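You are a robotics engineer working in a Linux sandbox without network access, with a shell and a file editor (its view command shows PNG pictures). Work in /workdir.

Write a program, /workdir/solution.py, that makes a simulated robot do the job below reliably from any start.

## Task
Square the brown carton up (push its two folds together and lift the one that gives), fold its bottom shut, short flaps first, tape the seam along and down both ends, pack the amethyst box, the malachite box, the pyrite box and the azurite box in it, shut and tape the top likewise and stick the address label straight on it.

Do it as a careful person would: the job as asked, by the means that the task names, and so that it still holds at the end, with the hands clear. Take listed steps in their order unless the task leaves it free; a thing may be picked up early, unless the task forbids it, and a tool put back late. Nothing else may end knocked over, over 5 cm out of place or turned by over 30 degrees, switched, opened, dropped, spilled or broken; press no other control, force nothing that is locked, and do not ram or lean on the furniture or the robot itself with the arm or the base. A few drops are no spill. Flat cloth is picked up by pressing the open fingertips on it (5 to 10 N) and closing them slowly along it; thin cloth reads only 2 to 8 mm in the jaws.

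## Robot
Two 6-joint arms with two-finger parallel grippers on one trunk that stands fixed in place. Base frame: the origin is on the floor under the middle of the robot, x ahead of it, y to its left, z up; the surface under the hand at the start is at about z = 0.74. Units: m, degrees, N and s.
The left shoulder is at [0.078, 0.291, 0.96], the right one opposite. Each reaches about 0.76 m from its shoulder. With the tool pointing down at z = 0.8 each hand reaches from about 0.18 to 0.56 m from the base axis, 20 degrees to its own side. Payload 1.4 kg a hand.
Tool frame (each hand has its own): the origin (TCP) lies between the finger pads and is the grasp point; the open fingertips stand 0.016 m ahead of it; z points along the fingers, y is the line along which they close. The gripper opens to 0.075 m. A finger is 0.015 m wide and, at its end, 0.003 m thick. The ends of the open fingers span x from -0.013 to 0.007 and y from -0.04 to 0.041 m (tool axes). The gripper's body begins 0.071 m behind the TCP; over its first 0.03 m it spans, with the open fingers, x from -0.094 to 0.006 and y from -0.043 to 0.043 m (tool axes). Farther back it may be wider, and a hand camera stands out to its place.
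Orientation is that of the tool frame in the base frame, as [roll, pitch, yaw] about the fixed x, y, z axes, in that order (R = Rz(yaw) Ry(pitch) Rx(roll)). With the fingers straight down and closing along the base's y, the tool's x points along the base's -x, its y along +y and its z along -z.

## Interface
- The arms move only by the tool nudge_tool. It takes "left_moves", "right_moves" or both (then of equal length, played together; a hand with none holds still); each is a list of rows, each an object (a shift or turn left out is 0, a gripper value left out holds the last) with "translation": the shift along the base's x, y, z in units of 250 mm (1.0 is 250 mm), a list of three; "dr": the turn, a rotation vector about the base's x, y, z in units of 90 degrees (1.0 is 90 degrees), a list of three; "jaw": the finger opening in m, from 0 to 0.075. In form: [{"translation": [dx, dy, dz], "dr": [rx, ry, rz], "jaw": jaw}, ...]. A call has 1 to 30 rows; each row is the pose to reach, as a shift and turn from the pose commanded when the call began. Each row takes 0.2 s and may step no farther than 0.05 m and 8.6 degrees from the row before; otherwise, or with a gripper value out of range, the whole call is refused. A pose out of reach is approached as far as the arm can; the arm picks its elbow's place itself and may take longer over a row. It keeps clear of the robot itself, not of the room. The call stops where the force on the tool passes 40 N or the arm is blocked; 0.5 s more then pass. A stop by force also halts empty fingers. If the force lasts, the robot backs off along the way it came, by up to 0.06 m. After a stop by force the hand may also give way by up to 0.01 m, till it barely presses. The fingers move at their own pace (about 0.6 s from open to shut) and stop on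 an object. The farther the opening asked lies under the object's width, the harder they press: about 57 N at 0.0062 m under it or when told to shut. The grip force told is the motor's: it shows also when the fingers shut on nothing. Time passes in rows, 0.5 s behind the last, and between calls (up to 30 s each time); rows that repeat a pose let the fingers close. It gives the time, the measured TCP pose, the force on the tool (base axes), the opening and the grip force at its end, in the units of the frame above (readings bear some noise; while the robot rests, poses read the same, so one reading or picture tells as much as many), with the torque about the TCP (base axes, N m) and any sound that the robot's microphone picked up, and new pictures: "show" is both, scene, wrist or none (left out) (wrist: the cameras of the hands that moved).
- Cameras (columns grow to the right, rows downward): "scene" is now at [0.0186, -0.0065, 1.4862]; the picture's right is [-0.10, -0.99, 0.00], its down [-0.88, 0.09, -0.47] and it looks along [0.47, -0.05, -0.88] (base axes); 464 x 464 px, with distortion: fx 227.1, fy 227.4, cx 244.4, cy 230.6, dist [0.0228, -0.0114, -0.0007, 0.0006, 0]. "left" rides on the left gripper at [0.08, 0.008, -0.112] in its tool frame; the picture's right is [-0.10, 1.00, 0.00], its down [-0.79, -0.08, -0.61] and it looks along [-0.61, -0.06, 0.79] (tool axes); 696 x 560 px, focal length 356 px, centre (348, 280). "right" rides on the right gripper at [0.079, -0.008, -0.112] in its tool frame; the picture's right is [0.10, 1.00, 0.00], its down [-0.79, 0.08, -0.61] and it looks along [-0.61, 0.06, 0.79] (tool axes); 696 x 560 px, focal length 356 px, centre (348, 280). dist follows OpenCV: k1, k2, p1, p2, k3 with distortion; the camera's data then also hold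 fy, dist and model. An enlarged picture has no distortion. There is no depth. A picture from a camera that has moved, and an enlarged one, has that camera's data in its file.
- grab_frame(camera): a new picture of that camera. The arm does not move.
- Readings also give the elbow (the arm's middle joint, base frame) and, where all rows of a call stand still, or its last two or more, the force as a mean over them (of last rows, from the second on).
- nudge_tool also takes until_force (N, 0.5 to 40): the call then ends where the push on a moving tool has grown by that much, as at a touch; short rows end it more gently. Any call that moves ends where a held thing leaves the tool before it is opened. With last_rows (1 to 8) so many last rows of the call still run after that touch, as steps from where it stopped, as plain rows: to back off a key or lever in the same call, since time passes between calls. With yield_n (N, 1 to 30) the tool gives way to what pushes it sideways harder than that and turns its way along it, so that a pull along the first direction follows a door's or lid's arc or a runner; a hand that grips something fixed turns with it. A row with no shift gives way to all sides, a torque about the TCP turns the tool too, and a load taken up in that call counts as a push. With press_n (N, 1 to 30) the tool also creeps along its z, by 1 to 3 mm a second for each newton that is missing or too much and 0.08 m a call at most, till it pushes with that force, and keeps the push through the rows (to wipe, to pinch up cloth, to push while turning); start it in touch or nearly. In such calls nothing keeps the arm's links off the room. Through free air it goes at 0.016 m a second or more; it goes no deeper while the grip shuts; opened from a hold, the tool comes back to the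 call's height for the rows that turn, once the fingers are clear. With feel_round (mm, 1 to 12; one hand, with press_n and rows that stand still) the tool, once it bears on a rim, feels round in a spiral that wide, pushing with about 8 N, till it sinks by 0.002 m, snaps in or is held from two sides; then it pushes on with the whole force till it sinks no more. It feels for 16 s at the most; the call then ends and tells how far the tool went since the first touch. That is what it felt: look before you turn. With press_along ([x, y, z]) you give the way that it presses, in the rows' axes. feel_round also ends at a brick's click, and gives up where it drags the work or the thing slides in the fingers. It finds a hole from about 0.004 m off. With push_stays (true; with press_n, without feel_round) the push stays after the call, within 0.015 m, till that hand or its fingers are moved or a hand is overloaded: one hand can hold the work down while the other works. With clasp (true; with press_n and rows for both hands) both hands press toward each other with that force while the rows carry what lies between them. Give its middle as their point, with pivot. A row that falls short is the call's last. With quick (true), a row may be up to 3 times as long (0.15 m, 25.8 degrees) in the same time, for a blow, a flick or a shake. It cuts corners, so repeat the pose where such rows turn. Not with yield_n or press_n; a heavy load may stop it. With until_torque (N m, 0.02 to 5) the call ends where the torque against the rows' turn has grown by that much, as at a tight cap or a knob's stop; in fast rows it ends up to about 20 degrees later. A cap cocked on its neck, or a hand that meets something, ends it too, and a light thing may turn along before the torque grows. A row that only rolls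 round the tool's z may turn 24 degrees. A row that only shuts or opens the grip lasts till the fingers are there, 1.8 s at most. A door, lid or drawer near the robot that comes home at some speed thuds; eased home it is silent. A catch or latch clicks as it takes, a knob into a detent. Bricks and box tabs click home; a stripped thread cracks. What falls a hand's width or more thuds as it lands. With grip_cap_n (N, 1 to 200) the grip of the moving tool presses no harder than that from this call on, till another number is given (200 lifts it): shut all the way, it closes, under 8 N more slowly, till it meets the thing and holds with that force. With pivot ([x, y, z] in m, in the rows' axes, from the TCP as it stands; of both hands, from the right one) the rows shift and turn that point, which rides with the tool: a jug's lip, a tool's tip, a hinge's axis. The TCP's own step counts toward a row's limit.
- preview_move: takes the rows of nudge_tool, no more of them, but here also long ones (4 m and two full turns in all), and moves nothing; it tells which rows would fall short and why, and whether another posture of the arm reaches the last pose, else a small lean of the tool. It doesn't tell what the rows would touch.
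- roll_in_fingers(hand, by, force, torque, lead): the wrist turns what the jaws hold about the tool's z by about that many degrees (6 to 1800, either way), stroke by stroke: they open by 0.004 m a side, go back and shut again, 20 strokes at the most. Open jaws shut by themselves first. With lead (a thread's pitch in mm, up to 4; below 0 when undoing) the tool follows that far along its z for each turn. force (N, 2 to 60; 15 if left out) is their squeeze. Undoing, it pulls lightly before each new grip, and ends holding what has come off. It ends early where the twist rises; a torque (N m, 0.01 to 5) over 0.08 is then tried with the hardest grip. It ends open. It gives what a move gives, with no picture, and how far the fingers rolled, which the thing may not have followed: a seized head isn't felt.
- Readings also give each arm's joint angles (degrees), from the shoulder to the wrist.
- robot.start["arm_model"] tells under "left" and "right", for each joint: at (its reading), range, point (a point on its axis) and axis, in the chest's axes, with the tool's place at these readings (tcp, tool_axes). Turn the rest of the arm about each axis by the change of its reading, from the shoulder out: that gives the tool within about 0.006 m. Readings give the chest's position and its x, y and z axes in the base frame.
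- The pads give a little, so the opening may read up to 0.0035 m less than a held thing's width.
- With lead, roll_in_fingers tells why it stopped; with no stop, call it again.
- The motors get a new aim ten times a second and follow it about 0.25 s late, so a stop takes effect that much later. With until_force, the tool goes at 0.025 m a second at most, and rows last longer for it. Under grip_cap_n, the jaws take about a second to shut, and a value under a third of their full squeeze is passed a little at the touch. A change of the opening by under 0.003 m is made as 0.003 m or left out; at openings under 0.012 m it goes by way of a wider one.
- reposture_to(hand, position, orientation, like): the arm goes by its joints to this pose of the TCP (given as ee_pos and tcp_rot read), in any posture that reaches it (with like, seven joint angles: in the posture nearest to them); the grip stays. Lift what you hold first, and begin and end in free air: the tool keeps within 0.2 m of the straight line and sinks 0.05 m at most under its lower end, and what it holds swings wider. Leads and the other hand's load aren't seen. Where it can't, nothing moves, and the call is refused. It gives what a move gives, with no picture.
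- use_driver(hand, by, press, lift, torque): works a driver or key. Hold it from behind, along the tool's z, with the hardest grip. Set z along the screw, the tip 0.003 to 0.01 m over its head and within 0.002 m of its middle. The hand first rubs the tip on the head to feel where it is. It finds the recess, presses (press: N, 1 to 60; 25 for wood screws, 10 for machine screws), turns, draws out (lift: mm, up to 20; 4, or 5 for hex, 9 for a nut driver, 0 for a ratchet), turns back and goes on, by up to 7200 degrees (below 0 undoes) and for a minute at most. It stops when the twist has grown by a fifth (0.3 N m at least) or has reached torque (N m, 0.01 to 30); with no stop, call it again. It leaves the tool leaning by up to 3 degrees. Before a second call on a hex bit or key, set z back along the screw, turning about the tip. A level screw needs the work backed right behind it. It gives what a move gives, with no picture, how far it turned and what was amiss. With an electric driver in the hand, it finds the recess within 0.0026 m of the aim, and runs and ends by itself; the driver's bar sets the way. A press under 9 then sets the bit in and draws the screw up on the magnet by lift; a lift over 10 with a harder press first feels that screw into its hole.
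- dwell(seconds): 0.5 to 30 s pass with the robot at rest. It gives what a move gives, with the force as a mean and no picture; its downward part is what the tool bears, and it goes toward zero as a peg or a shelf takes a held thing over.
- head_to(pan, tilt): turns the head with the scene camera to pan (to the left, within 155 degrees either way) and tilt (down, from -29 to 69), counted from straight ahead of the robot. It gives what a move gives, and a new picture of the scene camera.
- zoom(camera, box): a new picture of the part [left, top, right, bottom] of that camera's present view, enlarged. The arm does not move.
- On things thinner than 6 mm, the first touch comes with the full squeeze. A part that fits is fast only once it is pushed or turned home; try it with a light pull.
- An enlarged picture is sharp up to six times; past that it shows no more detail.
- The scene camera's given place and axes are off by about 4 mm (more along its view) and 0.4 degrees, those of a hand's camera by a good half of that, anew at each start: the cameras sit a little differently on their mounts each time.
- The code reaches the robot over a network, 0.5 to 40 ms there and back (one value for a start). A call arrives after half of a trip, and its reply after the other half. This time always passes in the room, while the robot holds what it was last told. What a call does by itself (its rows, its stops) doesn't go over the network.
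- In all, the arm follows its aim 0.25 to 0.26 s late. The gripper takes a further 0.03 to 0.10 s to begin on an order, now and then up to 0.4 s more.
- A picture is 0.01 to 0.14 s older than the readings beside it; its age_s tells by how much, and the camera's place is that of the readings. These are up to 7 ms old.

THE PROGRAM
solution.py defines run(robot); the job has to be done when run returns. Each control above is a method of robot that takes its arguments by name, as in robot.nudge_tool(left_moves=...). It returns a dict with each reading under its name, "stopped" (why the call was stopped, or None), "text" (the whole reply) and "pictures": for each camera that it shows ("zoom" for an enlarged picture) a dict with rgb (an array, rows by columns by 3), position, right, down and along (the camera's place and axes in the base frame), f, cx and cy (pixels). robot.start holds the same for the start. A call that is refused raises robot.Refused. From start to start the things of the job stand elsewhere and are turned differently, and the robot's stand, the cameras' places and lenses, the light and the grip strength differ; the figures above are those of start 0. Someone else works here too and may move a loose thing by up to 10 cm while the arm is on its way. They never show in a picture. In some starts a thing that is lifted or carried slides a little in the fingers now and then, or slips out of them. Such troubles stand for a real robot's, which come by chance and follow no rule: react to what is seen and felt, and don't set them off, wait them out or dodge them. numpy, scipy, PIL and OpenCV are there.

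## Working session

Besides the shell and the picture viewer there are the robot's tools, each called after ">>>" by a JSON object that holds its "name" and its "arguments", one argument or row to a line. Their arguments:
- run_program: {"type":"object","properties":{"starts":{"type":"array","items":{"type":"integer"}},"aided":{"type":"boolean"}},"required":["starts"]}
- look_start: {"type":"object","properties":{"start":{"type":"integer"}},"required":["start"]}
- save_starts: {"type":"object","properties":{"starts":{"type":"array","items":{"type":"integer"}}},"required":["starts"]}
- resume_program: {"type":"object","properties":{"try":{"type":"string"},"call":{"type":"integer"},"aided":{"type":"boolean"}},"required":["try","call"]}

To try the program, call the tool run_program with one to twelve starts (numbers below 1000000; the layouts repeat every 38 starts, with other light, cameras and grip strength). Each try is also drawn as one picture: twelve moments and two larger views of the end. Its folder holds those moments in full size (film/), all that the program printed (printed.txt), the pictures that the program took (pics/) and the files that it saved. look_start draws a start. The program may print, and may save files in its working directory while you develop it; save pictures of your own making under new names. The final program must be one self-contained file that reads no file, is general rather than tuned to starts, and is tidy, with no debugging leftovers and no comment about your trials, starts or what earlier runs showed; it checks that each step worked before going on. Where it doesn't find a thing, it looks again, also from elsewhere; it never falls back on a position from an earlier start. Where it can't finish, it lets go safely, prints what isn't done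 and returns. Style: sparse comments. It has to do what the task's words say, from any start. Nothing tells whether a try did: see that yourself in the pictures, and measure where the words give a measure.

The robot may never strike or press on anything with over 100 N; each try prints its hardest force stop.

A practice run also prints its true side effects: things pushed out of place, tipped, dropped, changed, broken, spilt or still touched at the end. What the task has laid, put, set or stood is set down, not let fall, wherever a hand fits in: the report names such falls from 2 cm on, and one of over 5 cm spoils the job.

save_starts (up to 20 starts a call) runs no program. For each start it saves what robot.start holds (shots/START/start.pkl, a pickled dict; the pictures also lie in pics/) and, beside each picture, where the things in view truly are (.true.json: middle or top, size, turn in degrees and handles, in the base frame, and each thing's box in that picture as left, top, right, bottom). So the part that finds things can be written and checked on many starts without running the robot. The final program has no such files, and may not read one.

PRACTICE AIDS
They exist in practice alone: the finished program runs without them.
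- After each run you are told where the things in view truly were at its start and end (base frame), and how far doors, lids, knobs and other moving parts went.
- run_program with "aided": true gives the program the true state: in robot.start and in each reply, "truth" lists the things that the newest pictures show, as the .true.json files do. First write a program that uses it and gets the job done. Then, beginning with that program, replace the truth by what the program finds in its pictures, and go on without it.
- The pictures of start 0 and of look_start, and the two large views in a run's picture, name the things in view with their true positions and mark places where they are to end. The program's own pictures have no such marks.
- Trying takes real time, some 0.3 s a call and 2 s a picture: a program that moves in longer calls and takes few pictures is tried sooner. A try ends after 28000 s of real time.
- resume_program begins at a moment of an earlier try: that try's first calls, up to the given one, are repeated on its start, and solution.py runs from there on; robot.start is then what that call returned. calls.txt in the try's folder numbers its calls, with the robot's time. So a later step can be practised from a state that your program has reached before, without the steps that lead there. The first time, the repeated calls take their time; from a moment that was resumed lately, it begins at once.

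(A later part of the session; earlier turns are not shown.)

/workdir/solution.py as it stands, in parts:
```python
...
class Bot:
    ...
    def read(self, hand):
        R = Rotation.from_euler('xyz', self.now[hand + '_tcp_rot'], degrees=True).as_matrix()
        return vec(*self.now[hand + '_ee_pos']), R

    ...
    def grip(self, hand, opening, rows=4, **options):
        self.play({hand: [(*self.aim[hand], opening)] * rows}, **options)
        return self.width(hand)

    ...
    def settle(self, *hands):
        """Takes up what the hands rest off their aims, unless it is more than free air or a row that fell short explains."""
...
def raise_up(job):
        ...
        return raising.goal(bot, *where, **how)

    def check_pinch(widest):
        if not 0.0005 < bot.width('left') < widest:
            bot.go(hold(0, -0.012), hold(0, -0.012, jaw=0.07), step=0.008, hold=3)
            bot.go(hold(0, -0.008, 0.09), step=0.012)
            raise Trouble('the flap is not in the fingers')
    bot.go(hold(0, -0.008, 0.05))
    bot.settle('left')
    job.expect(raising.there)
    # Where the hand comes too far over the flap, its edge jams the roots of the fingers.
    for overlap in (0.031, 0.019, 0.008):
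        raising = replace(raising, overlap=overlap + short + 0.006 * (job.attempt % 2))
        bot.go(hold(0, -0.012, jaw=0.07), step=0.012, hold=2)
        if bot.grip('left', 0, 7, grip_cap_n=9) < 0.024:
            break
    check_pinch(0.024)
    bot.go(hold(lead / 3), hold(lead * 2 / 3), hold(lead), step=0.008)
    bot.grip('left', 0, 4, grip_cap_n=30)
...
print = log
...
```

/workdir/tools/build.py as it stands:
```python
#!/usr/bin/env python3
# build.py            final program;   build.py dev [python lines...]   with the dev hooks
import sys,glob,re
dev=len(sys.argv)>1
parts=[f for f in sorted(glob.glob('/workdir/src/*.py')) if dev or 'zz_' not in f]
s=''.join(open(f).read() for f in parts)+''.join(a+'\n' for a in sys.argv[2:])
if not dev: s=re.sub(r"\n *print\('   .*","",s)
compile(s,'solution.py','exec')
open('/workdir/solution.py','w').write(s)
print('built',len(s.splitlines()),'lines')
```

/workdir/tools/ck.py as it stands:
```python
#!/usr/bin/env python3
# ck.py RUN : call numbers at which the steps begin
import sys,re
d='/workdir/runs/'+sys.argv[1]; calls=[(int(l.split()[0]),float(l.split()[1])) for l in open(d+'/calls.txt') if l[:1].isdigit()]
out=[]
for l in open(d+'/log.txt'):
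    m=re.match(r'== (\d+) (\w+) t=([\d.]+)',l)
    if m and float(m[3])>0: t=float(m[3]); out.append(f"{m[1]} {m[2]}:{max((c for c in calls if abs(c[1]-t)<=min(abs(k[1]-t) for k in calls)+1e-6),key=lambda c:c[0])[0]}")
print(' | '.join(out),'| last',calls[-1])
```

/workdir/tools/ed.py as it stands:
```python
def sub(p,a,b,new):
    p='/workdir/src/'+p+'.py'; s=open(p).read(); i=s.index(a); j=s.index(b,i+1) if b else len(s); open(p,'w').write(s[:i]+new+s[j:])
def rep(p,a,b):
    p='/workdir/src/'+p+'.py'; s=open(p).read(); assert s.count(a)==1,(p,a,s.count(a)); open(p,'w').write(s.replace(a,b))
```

View /workdir/runs/120_start175/film.png

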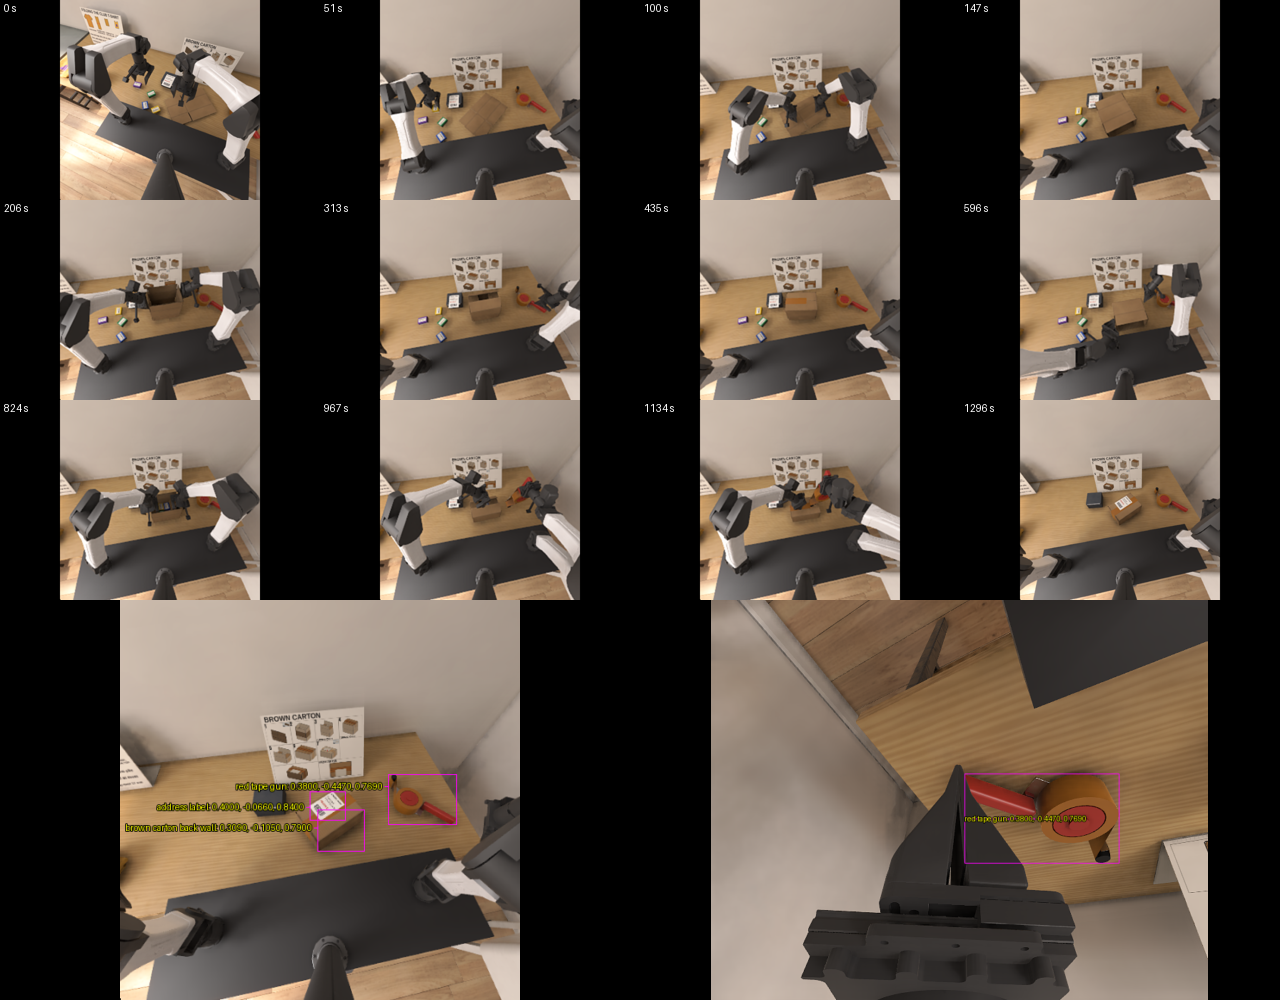

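```bash
cd /workdir && d=runs/120_start175; awk '$0 ~ /./' $d/moves.txt | awk '{t=$1+0; if (t>=1213 && t<=1262) print}' | cut -c1-260 | head -50; tail -3 $d/printed.txt | cut -c1-200
```

```text
1213 let_go<slide<straighten<take_l l[297 58 815] e[-2 -1 -5] w0 r[443 -193 815] e[-3 3 -5] w0   C[372 -72 790] y-64 t90 W89 B90/90/?/? T102/99/91/91 
1217 travel<travel<park<take_label< l[140 490 925] e[-1 -3 -6] w0 r[147 -487 929] e[1 -0 -2] w0   C[372 -72 790] y-64 t90 W? B?/?/?/? T?/99/?/? 
1221 travel<travel<take_label<stick l[372 170 840] e[-1 -1 -6] w30   C[372 -72 790] y-64 t90 W89 B90/?/90/90 T102/?/91/91 
1222 take_label<stick_label l[376 168 826] e[-3 -2 -6] w30   C[372 -72 790] y-64 t90 W89 B90/?/90/90 T102/?/91/91 
1222 settle<take_label<stick_label l[377 172 829] e[-1 2 -2] w30   C[372 -72 790] y-64 t90 W89 B90/?/90/90 T102/?/91/91 
1224 take_label<stick_label l[386 176 827] e[-1 2 1] w30   C[372 -72 790] y-64 t90 W89 B90/?/90/90 T102/?/91/91 
1226 take_label<stick_label l[421 175 810] e[-0 3 1] w30   C[372 -72 790] y-64 t90 W89 B90/?/90/90 T102/?/91/91 
1227 settle<take_label<stick_label l[422 172 810] e[1 -0 1] w30   C[372 -72 790] y-64 t90 W89 B90/?/90/90 T102/?/91/91 
1228 grip<take_label<stick_label l[423 173 824] e[0 0 0] w0   C[372 -72 790] y-64 t90 W89 B90/?/90/90 T102/?/91/91 
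1228 draw_back<try_to<let_go_safely l[423 174 826] e[0 1 -3] w0   C[372 -72 790] y-64 t90 W89 B90/?/90/90 T102/?/91/91 
1230 draw_back<try_to<let_go_safely l[383 173 853] e[2 -1 -2] w0   C[372 -72 790] y-64 t90 W89 B90/?/90/90 T102/?/91/91 
1231 draw_back<try_to<let_go_safely l[381 175 892] e[1 1 -3] w0   C[372 -72 790] y-64 t90 W89 B90/?/90/90 T102/?/91/91 
1232 draw_back<try_to<let_go_safely r[147 -486 931] e[-1 0 -2] w0   C[372 -72 790] y-64 t90 W89 B90/?/90/90 T102/?/91/91 
1236 travel<travel<park<try_to<let_ l[143 491 929] e[2 -1 -2] w0 r[146 -487 930] e[0 -0 -0] w0   C[372 -72 790] y-64 t90 W? B?/?/?/? T?/99/?/? 
1237 settle<try_to<let_go_safely<re l[141 492 931] e[-1 0 0] w0   C[372 -72 790] y-64 t90 W? B?/?/?/? T?/99/?/? 
1242 travel<travel<park<look_round< l[141 492 931] e[-1 0 0] w0 r[146 -487 930] e[0 -0 -0] w0   C[372 -72 790] y-64 t90 W? B?/?/?/? T?/99/?/? 
1243 travel<travel<park<take_label< l[141 492 931] e[-1 0 0] w0 r[146 -487 930] e[0 -0 -0] w0   C[372 -72 790] y-64 t90 W? B?/?/?/? T?/99/?/? 
1247 travel<travel<take_label<stick l[375 167 848] e[-1 1 2] w30   C[372 -72 790] y-64 t90 W89 B90/?/90/90 T102/?/91/91 
1248 take_label<stick_label l[379 167 833] e[-1 1 2] w30   C[372 -72 790] y-64 t90 W89 B90/?/90/90 T102/?/91/91 
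1249 settle<take_label<stick_label l[380 166 829] e[-1 0 -2] w30   C[372 -72 790] y-64 t90 W89 B90/?/90/90 T102/?/91/91 
1250 take_label<stick_label l[387 171 824] e[-1 0 -2] w30   C[372 -72 790] y-64 t90 W89 B90/?/90/90 T102/?/91/91 
1251 settle<take_label<stick_label l[389 171 825] e[-0 0 -1] w30   C[372 -72 790] y-64 t90 W89 B90/?/90/90 T102/?/91/91 
1253 take_label<stick_label l[424 171 811] e[1 0 1] w30   C[372 -72 790] y-64 t90 W89 B90/?/90/90 T102/?/91/91 
1255 grip<take_label<stick_label l[433 166 827] e[10 -5 17] w0   C[372 -72 790] y-64 t90 W89 B90/?/90/90 T102/?/91/91 
1260 take_label<stick_label l[314 172 917] e[2 0 -1] w0   C[372 -72 790] y-64 t90 W89 B90/?/90/? T102/?/91/91 
```

```bash
cd /workdir && cat src/b_bot.py
```

```text
# ------------------------------------------------------------------ motion

HANDS = ('left', 'right')
TIP = vec(-0.003, 0, 0.014)
PARK = vec(-60, -15, 125, 62, 90, -30)
TABLE_TOP = block((0.6, 0, TABLE - 0.05), (1.0, 2.0, 0.1), 0)


class Trouble(Exception):
    pass


def blend(a, b, t):
    return a[0] + (b[0] - a[0]) * t, from_rotvec(rotvec(b[1] @ a[1].T) * t) @ a[1]


def raised(pose, height):
    return (pose[0] + UP * height, *pose[1:])


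def joint_path(hand, a, b, count):
    qa, qb = joints(hand, a[0], a[1])[0], joints(hand, b[0], b[1])[0]
    return [links(hand, qa + (qb - qa) * (i + 1) / count)[4:] for i in range(count)]


class Bot:
    """Absolute moves on top of nudge_tool.

    A pose is (position, axes, opening or None) as the arm reads it; a goal is a pose for each hand that moves.
    Places are given as the head's camera sees them; offset leads from those to each arm's readings.
    """

    def __init__(self, robot):
        self.robot = robot
        self.now = dict(robot.start)
        self.aim = {h: self.read(h) for h in HANDS}
        self.offset = {h: np.zeros(3) for h in HANDS}
        self.load = {h: () for h in HANDS}
        self.astray = set()

    def note(self, reply):
        self.now.update(reply)
        return reply

    def read(self, hand):
        R = Rotation.from_euler('xyz', self.now[hand + '_tcp_rot'], degrees=True).as_matrix()
        return vec(*self.now[hand + '_ee_pos']), R

    def width(self, hand):
        return self.now[hand + '_width']

    def point(self, hand, at=TIP):
        p, R = self.read(hand)
        return p + R @ at - self.offset[hand]

    def pose(self, hand, P, R, jaw=None, at=TIP, force=None, torque=None):
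        """The aim that puts the tool's point `at` on P, pushing with this force."""
        p = P + self.offset[hand] - R @ at
        return (p, R, jaw) if force is None else (*loaded(hand, p, R, force, torque), jaw)

    def shifted(self, hand, by, jaw=None):
        return self.aim[hand][0] + by, self.aim[hand][1], jaw

    def balls(self, hand, pose):
        opening = pose[2] if len(pose) > 2 and pose[2] is not None else self.width(hand)
        return arm_balls(hand, pose[0] - self.offset[hand], pose[1], opening, self.load[hand])

    def sweep(self, *goals):
        """The balls of the arms at all these goals."""
        balls = [self.balls(h, pose) for goal in goals for h, pose in goal.items()]
        return np.vstack([middles for middles, _ in balls]), np.concatenate([radii for _, radii in balls])

    def play(self, paths, slack=1.0, **options):
        """Runs equally long lists of poses, one row for each; a few rows may fall a little short."""
        moves = {}
        for h, path in paths.items():
            p0, R0 = self.aim[h]
            moves[h + '_moves'] = [
                {'translation': ((p - p0) / 0.25).tolist(), 'dr': (rotvec(R @ R0.T) / (np.pi / 2)).tolist(),
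                 **({} if jaw is None else {'jaw': float(jaw)})} for p, R, jaw in path[:30]]
        try:
            reply = self.note(self.robot.nudge_tool(**moves, **options))
        except self.robot.Refused as refusal:
            raise Trouble(f'a move was refused: {refusal}')
        why = reply['stopped'] or next((text for key, text in reply.items() if 'out of reach' in key), '')
        done = int(re.search(r'row (\d+)|$', why)[1] or 1) if why else 30
        self.aim.update({h: path[:done][-1][:2] for h, path in paths.items()})
        if reply['stopped']:
            goal, self.aim = {h: (*self.aim[h], None) for h in HANDS}, {h: self.read(h) for h in HANDS}
            lost = [h for h in HANDS if self.load[h] and h + ' hand' in why and 'left the tool' in why]
            self.load.update(dict.fromkeys(lost, ()))
            # Card that springs from the fingers ends a call as a dropped load does.
            if lost or 'left the tool' not in why:
                raise Trouble(f'a move ended early: {why}')
            self.go({**goal, **{h: path[:done][-1] for h, path in paths.items()}})
        elif why:
            short = re.search(r'short by ([\d.]+) m and ([\d.]+)', why)
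            slack -= max(float(short[1]) / 0.014, float(short[2]) / 9, 0.15) if short else 2
            hands = {h for h in paths if any(key.startswith(h + ' hand out of reach') for key in reply)}
            self.astray |= hands
            if slack < 0:
                self.aim.update({h: self.read(h) for h in hands})
                raise Trouble(f'a move fell short: {why}')
        if done < len(next(iter(paths.values()))):
            self.play({h: path[done:] for h, path in paths.items()}, slack, **options)

    def go(self, *goals, step=0.025, turn=6.0, hold=0, **options):
        """Straight lines through the goals."""
        paths = {h: [] for goal in goals for h in goal}
        last = {h: (*self.aim[h], None) for h in paths}
        for goal in goals:
            goal = {**last, **goal}
            n = max(max(np.linalg.norm(g[0] - last[h][0]) / step, angle_of(g[1] @ last[h][1].T) / turn) for h, g in goal.items())
            n = max(1, int(np.ceil(n - 1e-6)))
            for h, g in goal.items():
                paths[h] += [(*blend(last[h], g, (i + 1) / n), g[2]) for i in range(n)]
            last = goal
        self.play({h: path + path[-1:] * hold for h, path in paths.items()}, **options)

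    def grip(self, hand, opening, rows=4, **options):
        self.play({hand: [(*self.aim[hand], opening)] * rows}, **options)
        return self.width(hand)

    def wait(self, seconds):
        self.note(self.robot.dwell(seconds=seconds))

    def lag(self, hand):
        return self.read(hand)[0] - self.aim[hand][0]

    def settle(self, *hands):
        """Takes up what the hands rest off their aims, unless it is more than free air or a row that fell short explains."""
        goal = {h: (*self.aim[h], None) for h in hands
                if np.linalg.norm(self.lag(h) + UP * 0.007) < (0.045 if h in self.astray else 0.02)
                and (np.linalg.norm(self.lag(h)) > 0.0025 or angle_of(self.read(h)[1] @ self.aim[h][1].T) > 1.5)}
        self.astray -= set(hands)
        for h in goal:
            self.aim[h] = self.read(h)
        if goal:
            self.go(goal)

    def route(self, hand, goal, blocks):
        """Waypoints to a pose that keep the arm clear of the blocks."""
        start = (*self.aim[hand], None)
        wide = max(self.width(hand), goal[2] or 0)

        def clear(pose):
            return min(gap(*self.balls(hand, (pose[0], pose[1], wide)), blocks), 0.021 + room(hand, pose) / 1000)

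        def lifted(pose, height):
            shoulder = vec(0.06, 0.3 * SIDE[hand], pose[0][2])
            for inward in (0, 0.03, 0.06, 0.1):
                higher = (pose[0] + UP * height + unit(shoulder - pose[0]) * inward, pose[1], None)
                if room(hand, higher) > 3:
                    return [higher]
            return []

        need, best = min(0.025, clear(start), clear(goal)) - 0.003, None
        for a, b in ((0, 0), (0.05, 0), (0, 0.05), (0.05, 0.05), (0.1, 0.05), (0.05, 0.1), (0.1, 0.1), (0.16, 0.16), (0.22, 0.22)):
            way = (lifted(start, a) if a else []) + (lifted(goal, b) if b else []) + [goal]
            least = min(clear(p) for u, v in zip([start] + way, way) for p in joint_path(hand, u, v, 10))
            if least >= need:
                return way
            if best is None or least > best[0]:
                best = least, way
        return best[1]

    def travel(self, goal, blocks, pace=0.04):
        """Goes to a goal by the joints, which never leaves the arms' reach."""
        paths = {}
        for h, pose in goal.items():
            last, paths[h] = self.aim[h], []
            for way in self.route(h, pose, blocks + [TABLE_TOP]):
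                for count in range(1, 100):
                    leg = joint_path(h, last, way, count)
                    if all(np.linalg.norm(u[0] - v[0]) < pace and angle_of(u[1] @ v[1].T) < pace * 205
                           for u, v in zip([last] + leg, leg)):
                        break
                paths[h] += [(*p, way[2]) for p in leg]
                last = way
        count = max(map(len, paths.values()))
        self.play({h: path + path[-1:] * (count - len(path)) for h, path in paths.items()})
```

```bash
cd /workdir && for d in runs/119_start* runs/120_start*; do echo "${d##*/} $(grep -E 'grip<take_label' -B1 $d/moves.txt | grep -oE '(grip|settle|take_label)[^ ]* l\[[^]]*\] e\[[^]]*\] w[0-9]+' | sed -E 's/<[^ ]*//' | tr '\n' ' ')"; done; grep -n "LABEL" src/c_things.py | head; grep -n "class Label" -A22 src/c_things.py; grep -n "def fit_tilted" -A28 src/d_eye.py
```

```text
119_start150 settle l[563 175 807] e[1 0 -1] w30 grip l[572 174 824] e[10 -0 16] w0 
119_start153 take_label l[527 188 829] e[1 1 1] w30 grip l[537 184 850] e[11 -2 21] w0 
119_start157 settle l[522 93 819] e[1 0 -0] w30 grip l[526 92 837] e[4 -1 16] w0 
119_start161 take_label l[485 10 807] e[0 -0 1] w30 grip l[491 9 827] e[5 -1 20] w0 
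119_start164 take_label l[519 98 808] e[2 -0 2] w30 grip l[524 98 825] e[6 -1 18] w0 
119_start168 take_label l[476 133 809] e[-2 1 -1] w30 grip l[483 133 829] e[5 1 19] w0 
119_start171 take_label l[489 145 796] e[1 1 1] w30 grip l[499 143 813] e[11 -1 17] w0 
119_start175 
119_start179 settle l[526 169 796] e[2 -1 1] w30 grip l[533 168 813] e[9 -1 18] w0 
119_start182 
119_start184 settle l[579 124 805] e[1 -1 0] w30 grip l[585 122 822] e[6 -2 16] w0 
119_start187 settle l[518 277 827] e[0 1 0] w30 grip l[521 275 844] e[3 -1 17] w0 
120_start153 settle l[511 176 840] e[-2 0 -0] w30 grip l[511 176 840] e[-2 1 -0] w2 
120_start171 take_label l[488 145 796] e[-1 1 1] w30 grip l[498 143 813] e[9 -0 17] w0 
120_start175 settle l[422 172 810] e[1 -0 1] w30 grip l[423 173 824] e[0 0 0] w0 take_label l[424 171 811] e[1 0 1] w30 grip l[433 166 827] e[10 -5 17] w0 
120_start182 take_label l[374 122 798] e[-1 2 0] w30 grip l[383 119 817] e[8 -2 18] w0 
120_start191 take_label l[518 167 842] e[-1 1 2] w30 grip l[518 167 840] e[-2 0 -0] w2 
120_start194 settle l[517 224 802] e[1 0 0] w30 grip l[528 223 821] e[12 -1 19] w0 
120_start197 settle l[533 81 815] e[1 -0 0] w30 grip l[541 78 835] e[9 -4 19] w0 
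120_start200 settle l[595 217 823] e[-0 0 -1] w30 grip l[604 217 841] e[8 0 16] w0 
120_start203 settle l[489 76 815] e[2 -1 0] w30 grip l[491 75 830] e[4 -2 16] w0 
120_start206 take_label l[478 135 813] e[-1 -2 1] w30 grip l[483 135 830] e[4 -2 17] w0 
120_start209 take_label l[491 138 797] e[-1 -2 1] w30 grip l[500 137 814] e[8 -3 17] w0 
120_start212 settle l[567 183 817] e[2 -0 2] w30 grip l[571 182 834] e[6 -1 18] w0 
7:LABEL, LABEL_Z = vec(0.114, 0.076, 0.001), 0.815
75:        return [block(UP * LABEL_Z, LABEL, 0)]
71:class Label(Thing):
72-    """The label on its feeder; it overhangs at its back end."""
73-
74-    def parts(self):
75-        return [block(UP * LABEL_Z, LABEL, 0)]
76-
77-    def bulk(self):
78-        return self.parts() + [block((0.026, 0, TABLE + 0.0375), (0.118, 0.12, 0.075), 0)]
79-
80-
81-@dataclass(frozen=True, eq=False)
82-class Gun(Thing):
83-    """The tape gun. In its own axes x leads from the handle to the roller, and z away from its steel plate."""
84-    lie: str = 'flat'
85-
86-    @property
87-    def tilt(self):
88-        return rot(EY, -LIES[self.lie][1]) @ rot(EX, LIES[self.lie][0])
89-
90-    @property
91-    def axes(self):
92-        return rot(UP, self.yaw) @ self.tilt
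93-
149:def fit_tilted(pic, thing, pivot):
150-    """Refines a fit for one point of the thing, allowing for a camera that is not tilted as it reads."""
151-    points, ways = outline(pic, thing, 0.004)
152-
153-    def misfit(x, blur):
154-        R = rot(UP, thing.yaw) @ from_rotvec(np.radians(x[3:]))
155-        return -evidence(pic, thing.place(pivot) + x[:3] / 1000 + (points - pivot) @ R.T, ways @ R.T, blur / 1000, np.zeros((1, 3)))[0]
156-    x = np.zeros(6)
157-    for blur in (1.5, 0.7, 0.7, 0.3):
158-        x = minimize(misfit, x, (blur,), 'Nelder-Mead', options={'initial_simplex': x + np.eye(7, 6) * 2 * blur}).x
159-    return replace(thing, centre=thing.place(pivot) + x[:3] / 1000 - rot(UP, thing.yaw + x[5]) @ pivot, yaw=thing.yaw + x[5])
160-
161-
162-def best_fit(tries, least):
163-    thing, score = max(tries, key=lambda t: t[1], default=(None, 0))
164-    return thing if score >= least else None
165-
166-
167-def on_table(P):
168-    return 0.12 < P[0] < 0.8 and -0.8 < P[1] < 0.62
169-
170-
171-def find_table_edge(pic, behind):
172-    """How far ahead the table begins: the first change of tone all across, coming from `behind`."""
173-    xs, ys = np.arange(behind, 0.15, -0.003), np.linspace(-0.24, 0.3, 45)
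174-    tones, steps = np.dstack([pic.light, pic.yellow, 2 * pic.red]).astype(np.float32), []
175-    for slope in (-0.02, 0, 0.02):
176-        tone = pic.sample(tones, np.stack(np.broadcast_arrays(xs[:, None] + ys * slope, ys, TABLE), axis=-1))
177-        change = [np.median(part, axis=1) for part in np.split(tone[4:] - tone[:-4], 3, axis=1)]
```

```bash
cd /workdir && cp -r src old/src9 && python3 - <<'E'
exec(open('tools/ed.py').read())
rep('j_label', """        bot.settle('left')
        if bot.grip('left', 0, rows=6, grip_cap_n=200) < 0.003:""", """        bot.settle('left')
        bot.grip('left', 0, rows=6, grip_cap_n=15)
        if bot.grip('left', 0, rows=4, grip_cap_n=200) < 0.003:""")
E
python3 tools/build.py dev "LAST=99" "FORCE='120_start175/ck_16.pkl'"; tail -2 solution.py; python3 tools/ck.py 120_start175; cat src/zz_dev.py | head -80
```

```text
built 2685 lines
LAST=99
FORCE='120_start175/ck_16.pkl'
1 calibrate:6 | 2 square_up:20 | 3 stand_up:83 | 4 fold_short_flaps:118 | 5 fold_long_flaps:135 | 6 tape_end:164 | 7 turn_round:218 | 8 tape_end:240 | 9 turn_upright:293 | 10 pack:326 | 11 fold_short_flaps:436 | 12 fold_long_flaps:464 | 13 tape_end:512 | 14 turn_round:577 | 15 tape_end:599 | 16 stick_label:654 | 17 return_gun:722 | last (724, 1296.0)


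import pickle, glob, builtins, traceback, os
np.set_printoptions(precision=3, suppress=True, linewidth=200)
def log(*a):
    with open('log.txt', 'a') as f: builtins.print(*a, file=f)
print = log
KNOWN = {}
def truth(b):
    d = {t['name'].replace('brown carton', 'C'): t for t in b.now.get('truth') or []}; KNOWN.update(d); return d
def tcarton(d):
    for a, c in (('C', 'C back wall'), ('C left wall', 'C right wall'), ('C left top flap', 'C right top flap'), ('C left bottom flap', 'C right bottom flap'), ('C front top flap', 'C back top flap'), ('C front bottom flap', 'C back bottom flap')):
        if a in d and c in d: k = 'pivot' if 'flap' in a else 'centre'; return (vec(*d[a][k]) + vec(*d[c][k])) / 2
def tstate(b):
    d = truth(b); m = tcarton(d); s = '' if m is None else 'C' + mm(m)
    if 'C' in d: s += f" y{d['C']['yaw']:.0f} t{d['C']['tilt']}"
    g = lambda n: f"{d[n]['now']:.0f}" if n in d else '?'
    s += ' W' + g('C left wall')
    for e in ('bottom', 'top'): s += f' {e[0].upper()}' + '/'.join(g(f'C {w} {e} flap') for w in ('left', 'right', 'front', 'back'))
    return s
def inside(b):
    d = truth(b)
    if 'C inside' not in KNOWN: return '?'
    c = KNOWN['C inside']; P = vec(*c.get('centre', c.get('top'))); yaw = wrap(c['yaw'] - 90, 180)
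    return ' '.join(f"{n[:3]}{mm((rot(UP, -yaw) @ (vec(*d[n + ' box']['centre']) - level(P))) * vec(1, -1, 1))}y{wrap(d[n + ' box']['yaw'] - yaw, 180):.0f}" for n in BOXES if n + ' box' in d and apart(d[n + ' box']['centre'], P) < 0.12)
def mm(v): return '[' + ' '.join(f'{x*1000:.0f}' for x in v) + ']'
def caller():
    return '<'.join(f.name for f in traceback.extract_stack()[::-1] if f.name[0] not in '<_' and f.name not in ('caller', 'go', 'play', 'run', 'look', 'attempt', 'carry_out'))[:48]
def tgun(b):
    t = truth(b).get('red tape gun')
    return '' if t is None else f"G{mm(t['centre'])}y{t['yaw']:.0f}t{t['tilt']}"
def rollpos(b):
    if JOB.gun_grip is not WORKING: return ''
    c = JOB.carton; d = b.point('right', WORKING.in_hand(ROLLER)) - c.at(); return 'R' + mm((d @ c.right, d @ c.ahead, d[2]))
_play = Bot.play
def _p(self, paths, slack=1.0, **o):
    for h, path in paths.items():
        w = min(path, key=lambda p: room(h, p))
        if room(h, w) < 1.5: log('   !! reach', caller(), h, round(room(h, w)), np.round(joints(h, w[0], w[1])[0]))
    free = JOB.gun_grip is WORKING and 'right' in paths and self.load['right'] and 'carry_gun' in caller() and len(paths['right']) > 8
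    if free and DROP[1] < DROPS and RNG.uniform() < CHANCE:
        k = int(len(paths['right']) * RNG.uniform(0.15, 0.95)); DROP[1] += 1; d, DROP[1] = DROP[1], 99
        _play(self, {h: p[:k] for h, p in paths.items()}, slack, **o)
        log('  FORCED DROP', caller(), rollpos(self)); self.load['right'] = ()
        p, R = self.aim['right']; _play(self, {'right': [(p, R, 0.06)] * 4 + [(p - R[:, 2] * 0.015 * i + UP * 0.005 * i, R, 0.06) for i in (1, 2, 3, 4)] + [(p - R[:, 2] * 0.06 + UP * 0.02, R, 0.0)] * 3}, 5); DROP[1] = d
        JOB.look((0.42, -0.2, 0.8), 0.7); log('     fell', tgun(self), tstate(self))
        raise Trouble('forced drop')
    try: _play(self, paths, slack, **o)
    finally:
        with open('moves.txt', 'a') as f: builtins.print(f"{self.now['t']:.0f}", caller()[:30], *[f"{h[0]}{mm(self.point(h))} e{mm(self.read(h)[0]-self.aim[h][0])} w{self.width(h)*1000:.0f}" for h in paths], rollpos(self), tgun(self) if 'gun' in caller() else '', tstate(self), self.now.pop('sound', ''), file=f)
Bot.play = _p
_Pic = Picture.__init__
def _pi(self, data, shade=None): _Pic(self, data, shade); self.data = data
Picture.__init__ = _pi
SHOTS = []
def _keep(job, pic, kind):
    os.makedirs('looks', exist_ok=True); b = job.bot
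    n = f"looks/{b.now['t']:07.1f}_{len(SHOTS):03d}.pkl"; SHOTS.append(n)
    pickle.dump(dict(data=pic.data, shade=pic.shade, who=caller(), kind=kind, now={k: v for k, v in b.now.items() if k not in ('pictures', 'text')},
                     offset={h: v.copy() for h, v in b.offset.items()}, things=freeze(dict(carton=job.carton, gun=job.gun, label=job.label, **job.boxes))), open(n, 'wb'))
    return pic
def freeze(o):
    if isinstance(o, Thing): return ('THING', type(o).__name__, dict(o.__dict__))
    if isinstance(o, Picture): return ('PIC', o.data)
    if isinstance(o, dict): return {k: freeze(v) for k, v in o.items()}
    return o
def thaw(o):
    if isinstance(o, tuple) and len(o) and isinstance(o[0], str) and o[0] == 'THING': return globals()[o[1]](**{k: v for k, v in o[2].items() if k != 'front'})
    if isinstance(o, tuple) and len(o) and isinstance(o[0], str) and o[0] == 'PIC': return Picture(o[1])
    if isinstance(o, dict): return {k: thaw(v) for k, v in o.items()}
    return o
_look, _lookf, _see = Job.look, Job.look_from, Job.see_carton
Job.look = lambda self, *a: _keep(self, _look(self, *a), 'scene')
Job.look_from = lambda self, h: _keep(self, _lookf(self, h), h)
_fc = fit_carton
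def fit_carton(pic, guess, wide):
    r, sc = _fc(pic, guess, wide); b = JOB.bot; m = tcarton(truth(b))
    e = '' if r is None or m is None else mm((r.centre + KNOWN.get('cam', 0) - m)[:2])
    log(f"  {b.now['t']:.0f} see {caller()[11:].replace('see_carton<', '')[:26]}", r and f'{r.stance[:2]}{mm(r.centre[:2])} y{r.yaw:.0f} s{r.skew:.0f}', f'sc{sc:.2f} err{e}', tstate(b))
    return r, sc
```

>>> {"name": "resume_program", "arguments": {
  "try": "120_start175",
  "call": 654,
  "aided": true
}}

```text
start 175: the program ran to its end; ended at 1280 s after 57 calls; force stops 0; side effects: none; picture: runs/121_start175/film.png
truly, at the start (base frame, m): brown carton middle [0.304, -0.008, 0.742], turned -49.0 degrees; amethyst box middle [0.37, 0.408, 0.757], turned -84.0 degrees; brown carton inside top [0.272, -0.036, 0.813], turned -49.0 degrees; malachite box middle [0.331, 0.262, 0.757], turned 137.0 degrees; pyrite box middle [0.217, 0.174, 0.757], turned 134.0 degrees; azurite box middle [0.221, 0.264, 0.757], turned -146.0 degrees; address label middle [0.468, 0.162, 0.815], turned -93.0 degrees; brown carton left wall middle [0.281, 0.018, 0.748], turned to 2.0 degrees (shut 90.0, open 0.0); brown carton left bottom flap middle [0.221, -0.034, 0.748], turned to 0.0 degrees (shut 90.0, open 0.0); brown carton left top flap middle [0.342, 0.07, 0.748], turned to 0.0 degrees (shut 90.0, open 0.0); brown carton front bottom flap middle [0.241, -0.063, 0.742], turned to 0.0 degrees (shut 90.0, open 0.0); brown carton front top flap middle [0.368, 0.046, 0.742], turned to 0.0 degrees (shut 90.0, open 0.0); brown carton back wall middle [0.396, -0.114, 0.751], turned to 178.0 degrees (shut 90.0, open 0.0); label feeder middle [0.494, 0.161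, 0.777], turned -93.0 degrees; brown carton back bottom flap middle [0.332, -0.169, 0.751], turned to 0.0 degrees (shut 90.0, open 0.0); brown carton back top flap middle [0.459, -0.06, 0.751], turned to 0.0 degrees (shut 90.0, open 0.0)
truly, at the end (base frame, m): brown carton middle [0.437, -0.036, 0.79], turned -63.0 degrees; address label middle [0.395, -0.061, 0.839], turned -155.0 degrees; red tape gun middle [0.38, -0.447, 0.769], turned 42.0 degrees; brown carton back wall middle [0.309, -0.102, 0.79], turned to 90.7 degrees (shut 90.0, open 0.0)
truly, parts that move: brown carton left wall turns from 90 (shut) to 0 (open) degrees: 2 at the start, 2 to 135 on the way, 89.3 at the end; brown carton left bottom flap turns from 90 (shut) to 0 (open) degrees: 0 at the start, 0 to 165.4 on the way, 89.7 at the end; brown carton left top flap turns from 90 (shut) to 0 (open) degrees: 0 at the start, -1.4 to 161.7 on the way, 101.1 at the end; brown carton front bottom flap turns from 90 (shut) to 0 (open) degrees: 0 at the start, -1 to 91.1 on the way, 90 at the end; brown carton front top flap turns from 90 (shut) to 0 (open) degrees: 0 at the start, -1.6 to 91.1 on the way, 91 at the end; brown carton back wall turns from 90 (shut) to 0 (open) degrees: 178 at the start, 45 to 178 on the way, 90.7 at the end; brown carton back bottom flap turns from 90 (shut) to 0 (open) degrees: 0 at the start, -11.7 to 91 on the way, 90 at the end; brown carton back top flap turns from 90 (shut) to 0 (open) degrees: 0 at the start, -11 to 90.9 on the way, 90.8 at the end
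```

```bash
cd /workdir; cat runs/121_start175/log.txt | cut -c1-200; grep -E 'take_label' runs/121_start175/moves.txt | tail -8 | cut -c1-110; cat src/z_run.py
```

```text
  1202 see rated<recognise<recover up[368 -67] y-0 s0 sc0.43 err  y-90 t90 W? B?/?/?/? T?/99/?/?
  1202 see rated<recognise<recover up[368 -66] y0 s0 sc0.46 err  y-90 t90 W? B?/?/?/? T?/99/?/?
  1202 see rated<recognise<recover up[368 -65] y0 s0 sc0.38 err  y-90 t90 W? B?/?/?/? T?/99/?/?
== 16 stick_label t=1206.0
   plan [370 -70 0] 30 -1
  1212 see rated<hover<take_by_ends<s up[368 -66] y0 s0 sc0.42 err[-0 -0] C[370 -69 790] y-90 t90 W89 B90/?/?/? T102/99/91/91
  1221 see rated<slide<straighten<tak up[373 -68] y27 s0 sc0.45 err[1 -1] C[373 -69 790] y-63 t90 W89 B90/?/?/90 T102/99/91/91
   label 0.85 [-4 5 1] 0
  1247 see rated<lay_label<stick_labe up[373 -68] y27 s0 sc0.52 err[1 -1] C[373 -69 790] y-63 t90 W89 B90/?/90/? T102/99/91/91
   twist 0.0
  1279 see rated<stick_label up[373 -67] y27 s0 sc0.46 err[0 -1] C[373 -69 790] y-63 t90 W? B?/?/?/? T?/?/?/?
   stuck ('[20 9 27]', -92)
== 17 return_gun t=1279.0
end 1280.0 C[373 -69 790] y-63 t90 W? B?/?/?/? T?/?/?/?
1229 travel<travel<take_label<stick l[372 169 844] e[-1 -1 -2] w30   C[373 -69 790] y-63 t90 W89 B90/?/90/90 T
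1230 take_label<stick_label l[376 168 830] e[-2 -2 -1] w30   C[373 -69 790] y-63 t90 W89 B90/?/90/90 T102/?/91
1231 settle<take_label<stick_label l[378 170 830] e[-0 -0 -1] w30   C[373 -69 790] y-63 t90 W89 B90/?/90/90 T1
1232 take_label<stick_label l[386 176 826] e[-0 2 -1] w30   C[373 -69 790] y-63 t90 W89 B90/?/90/90 T102/?/91/
1234 take_label<stick_label l[421 172 808] e[-0 1 -0] w30   C[373 -69 790] y-63 t90 W89 B90/?/90/90 T102/?/91/
1238 grip<take_label<stick_label l[431 169 825] e[8 -3 16] w0   C[373 -69 790] y-63 t90 W89 B90/?/90/90 T102/?
1239 grip<take_label<stick_label l[430 169 825] e[8 -3 16] w0   C[373 -69 790] y-63 t90 W89 B90/?/90/90 T102/?
1244 take_label<stick_label l[312 179 912] e[1 2 -4] w0   C[373 -69 790] y-63 t90 W89 B90/?/90/? T102/?/91/91 


# --------------------------------------------------------------------- run

def try_to(action, *arguments):
    try:
        action(*arguments)
    except Trouble as trouble:
        print(trouble)


def draw_back(job, hand):
    """Takes the push off a hand and brings it clear of the work; it keeps a load."""
    bot = job.bot
    has_gun = hand == 'right' and job.gun_grip is not None
    p, R = bot.read(hand)
    parked = np.linalg.norm(p - links(hand, PARK)[4]) < 0.06
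    p = p + UP * (0.035 if has_gun else 0.005)
    bot.go({hand: (p, R, None)}, step=0.01)
    if not bot.load[hand] and 0.001 < bot.width(hand) < 0.066 and (hand, job.label_state) != ('left', 'held'):
        bot.grip(hand, np.clip(bot.width(hand) + 0.012, 0.03, 0.075))
    for way in (UP * 0.06,) if has_gun else (R[:, 2] * -0.05, UP * 0.04):
        if not parked and room(hand, (p + way, R)) > 2:
            p = p + way
            bot.go({hand: (p, R, None)}, step=0.012)


def let_go_safely(job):
    """Sets down what the hands still hold, and parks them."""
    bot = job.bot
    for hand in HANDS:
        if bot.width(hand) < 0.012:
            bot.load[hand] = ()
    if not bot.load['right']:
        job.gun_grip = None
    for hand in HANDS:
        try_to(draw_back, job, hand)
    for hand in HANDS:
        if hand == 'right' and job.gun_grip is not None:
            try_to(put_gun, job, job.gun_from)
        elif bot.load[hand]:
            try_to(put_box, job, *job.held_box)
    try_to(job.park)
    try_to(bot.settle, *(hand for hand in HANDS if not bot.load[hand]))


def recover(job):
    let_go_safely(job)
    if job.spot is not None:
        if job.carton.stance != 'flat' or job.others:
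            job.recognise()
        job.look_round()


ATTEMPTS = 8
SHUTTING = (('fold the short flaps', fold_short_flaps), ('fold the long flaps', fold_long_flaps), ('tape one end', tape_end),
            ('turn the carton round', turn_round), ('tape the other end', tape_end))
STEPS = (('find the things', survey), ('find the fingertips', calibrate), ('square the carton up', square_up),
         ('stand it bottom up', stand_up), *((f'{what} (bottom)', step) for what, step in SHUTTING),
         ('turn it upright', turn_upright), ('pack the boxes', pack), *((f'{what} (top)', step) for what, step in SHUTTING),
         ('stick the label on', stick_label), ('put the tape gun back', return_gun))


def carry_out(job, what, step):
    for job.attempt in range(ATTEMPTS):
        try:
            if job.attempt:
                recover(job)
            step(job)
            return True
        except Trouble as trouble:
            print(f'{what}: {trouble}')
    return False


def run(robot):
    job = Job(robot)
    for done, (what, step) in enumerate(STEPS):
        if not carry_out(job, what, step):
            let_go_safely(job)
            if job.gun is not None and job.gun_home is not None and step is not return_gun:
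                try_to(return_gun, job)
                let_go_safely(job)
            print('Not done: ' + '; '.join(what for what, _ in STEPS[done:]))
            return
    print('All done.')
```

```bash
cd /workdir && python3 tools/build.py && cat tools/build.py && python3 - <<'E'
import ast, re, builtins, symtable
src = open('/workdir/solution.py').read()
tree = ast.parse(src)
names = [n.id for n in ast.walk(tree) if isinstance(n, ast.Name) and isinstance(n.ctx, ast.Load)] + [n.attr for n in ast.walk(tree) if isinstance(n, ast.Attribute) and isinstance(n.ctx, ast.Load)]
defs = [n.name for n in ast.walk(tree) if isinstance(n, (ast.FunctionDef, ast.ClassDef))]
print('unused defs', [d for d in defs if d not in names and not d.startswith('__') and d != 'run'])
tops = [t.id for n in tree.body if isinstance(n, ast.Assign) for x in n.targets for t in ast.walk(x) if isinstance(t, ast.Name)]
print('unused tops', [t for t in tops if t not in names])
ns = {}; exec(compile(src, 's', 'exec'), ns)
def walk(t):
    for s in t.get_symbols():
        if s.is_global() and s.is_referenced() and s.get_name() not in ns and not hasattr(builtins, s.get_name()): print('undefined', s.get_name(), t.get_name())
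        if t.get_type() == 'function' and s.is_local() and s.is_assigned() and not s.is_referenced() and not s.get_name().startswith('_') and not any(s.get_name() in [x.get_name() for x in c.get_symbols()] for c in t.get_children()): print('unused local', s.get_name(), t.get_name())
    for c in t.get_children(): walk(c)
walk(symtable.symtable(src, 's', 'exec'))
print([l for l in src.splitlines() if 'print(' in l])
print('max line', max(map(len, src.splitlines())), 'truth' in src, 'open(' in re.sub(r'\w+open\(', '', src))
E
cp solution.py old/final_b.py
```

```text
built 2548 lines
#!/usr/bin/env python3
# build.py            final program;   build.py dev [python lines...]   with the dev hooks
import sys,glob,re
dev=len(sys.argv)>1
parts=[f for f in sorted(glob.glob('/workdir/src/*.py')) if dev or 'zz_' not in f]
s=''.join(open(f).read() for f in parts)+''.join(a+'\n' for a in sys.argv[2:])
if not dev: s=re.sub(r"\n *print\('   .*","",s)
compile(s,'solution.py','exec')
open('/workdir/solution.py','w').write(s)
print('built',len(s.splitlines()),'lines')
unused defs []
unused tops []
undefined x top
undefined y top
undefined turn top
undefined lean top
undefined hand top
undefined side top
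undefined a top
undefined lie top
undefined how top
undefined along top
unused local elbow arm_balls
unused local qa joint_path
unused local qb joint_path
unused local p0 play
unused local R0 play
unused local y marks
unused local z marks
unused local corners cuboid_edges
unused local ways fit
unused local yaw find_flat
unused local yaw find_box
unused local handle find_gun
unused local rough fit_rim
unused local tone seam_tint
unused local lines wall_is_taped
unused local depth wall_is_taped
unused local middle top_agrees
unused local half top_agrees
unused local pics search
unused local pic look_round
unused local x calibrate
unused local y calibrate
unused local rim clearance
unused local turn lay_down
unused local start lay_down
unused local slip lay_down
unused local axes cheeks
unused local axes leaving
unused local fallen leaving
unused local merit lay_anew
unused local spots lay_anew
['def footprint(pic, outline, z):', '            middle, yaw, length, width = footprint(pic, slot, TABLE + 0.011)', '            middle, yaw, length, width = footprint(pic, blob, TABLE + BOX[2] - 0.004)', '            middle, yaw, length, width = footprint(pic, blob, z)', '            hub, _, length, width = footprint(pic, blob, 0.795)', '            middle, yaw, length, width = footprint(pic, blob, 0.768)', '        print(trouble)', "            print(f'{what}: {trouble}')", "            print('Not done: ' + '; '.join(what for what, _ in STEPS[done:]))", "    print('All done.')"]
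max line 148 False False
```

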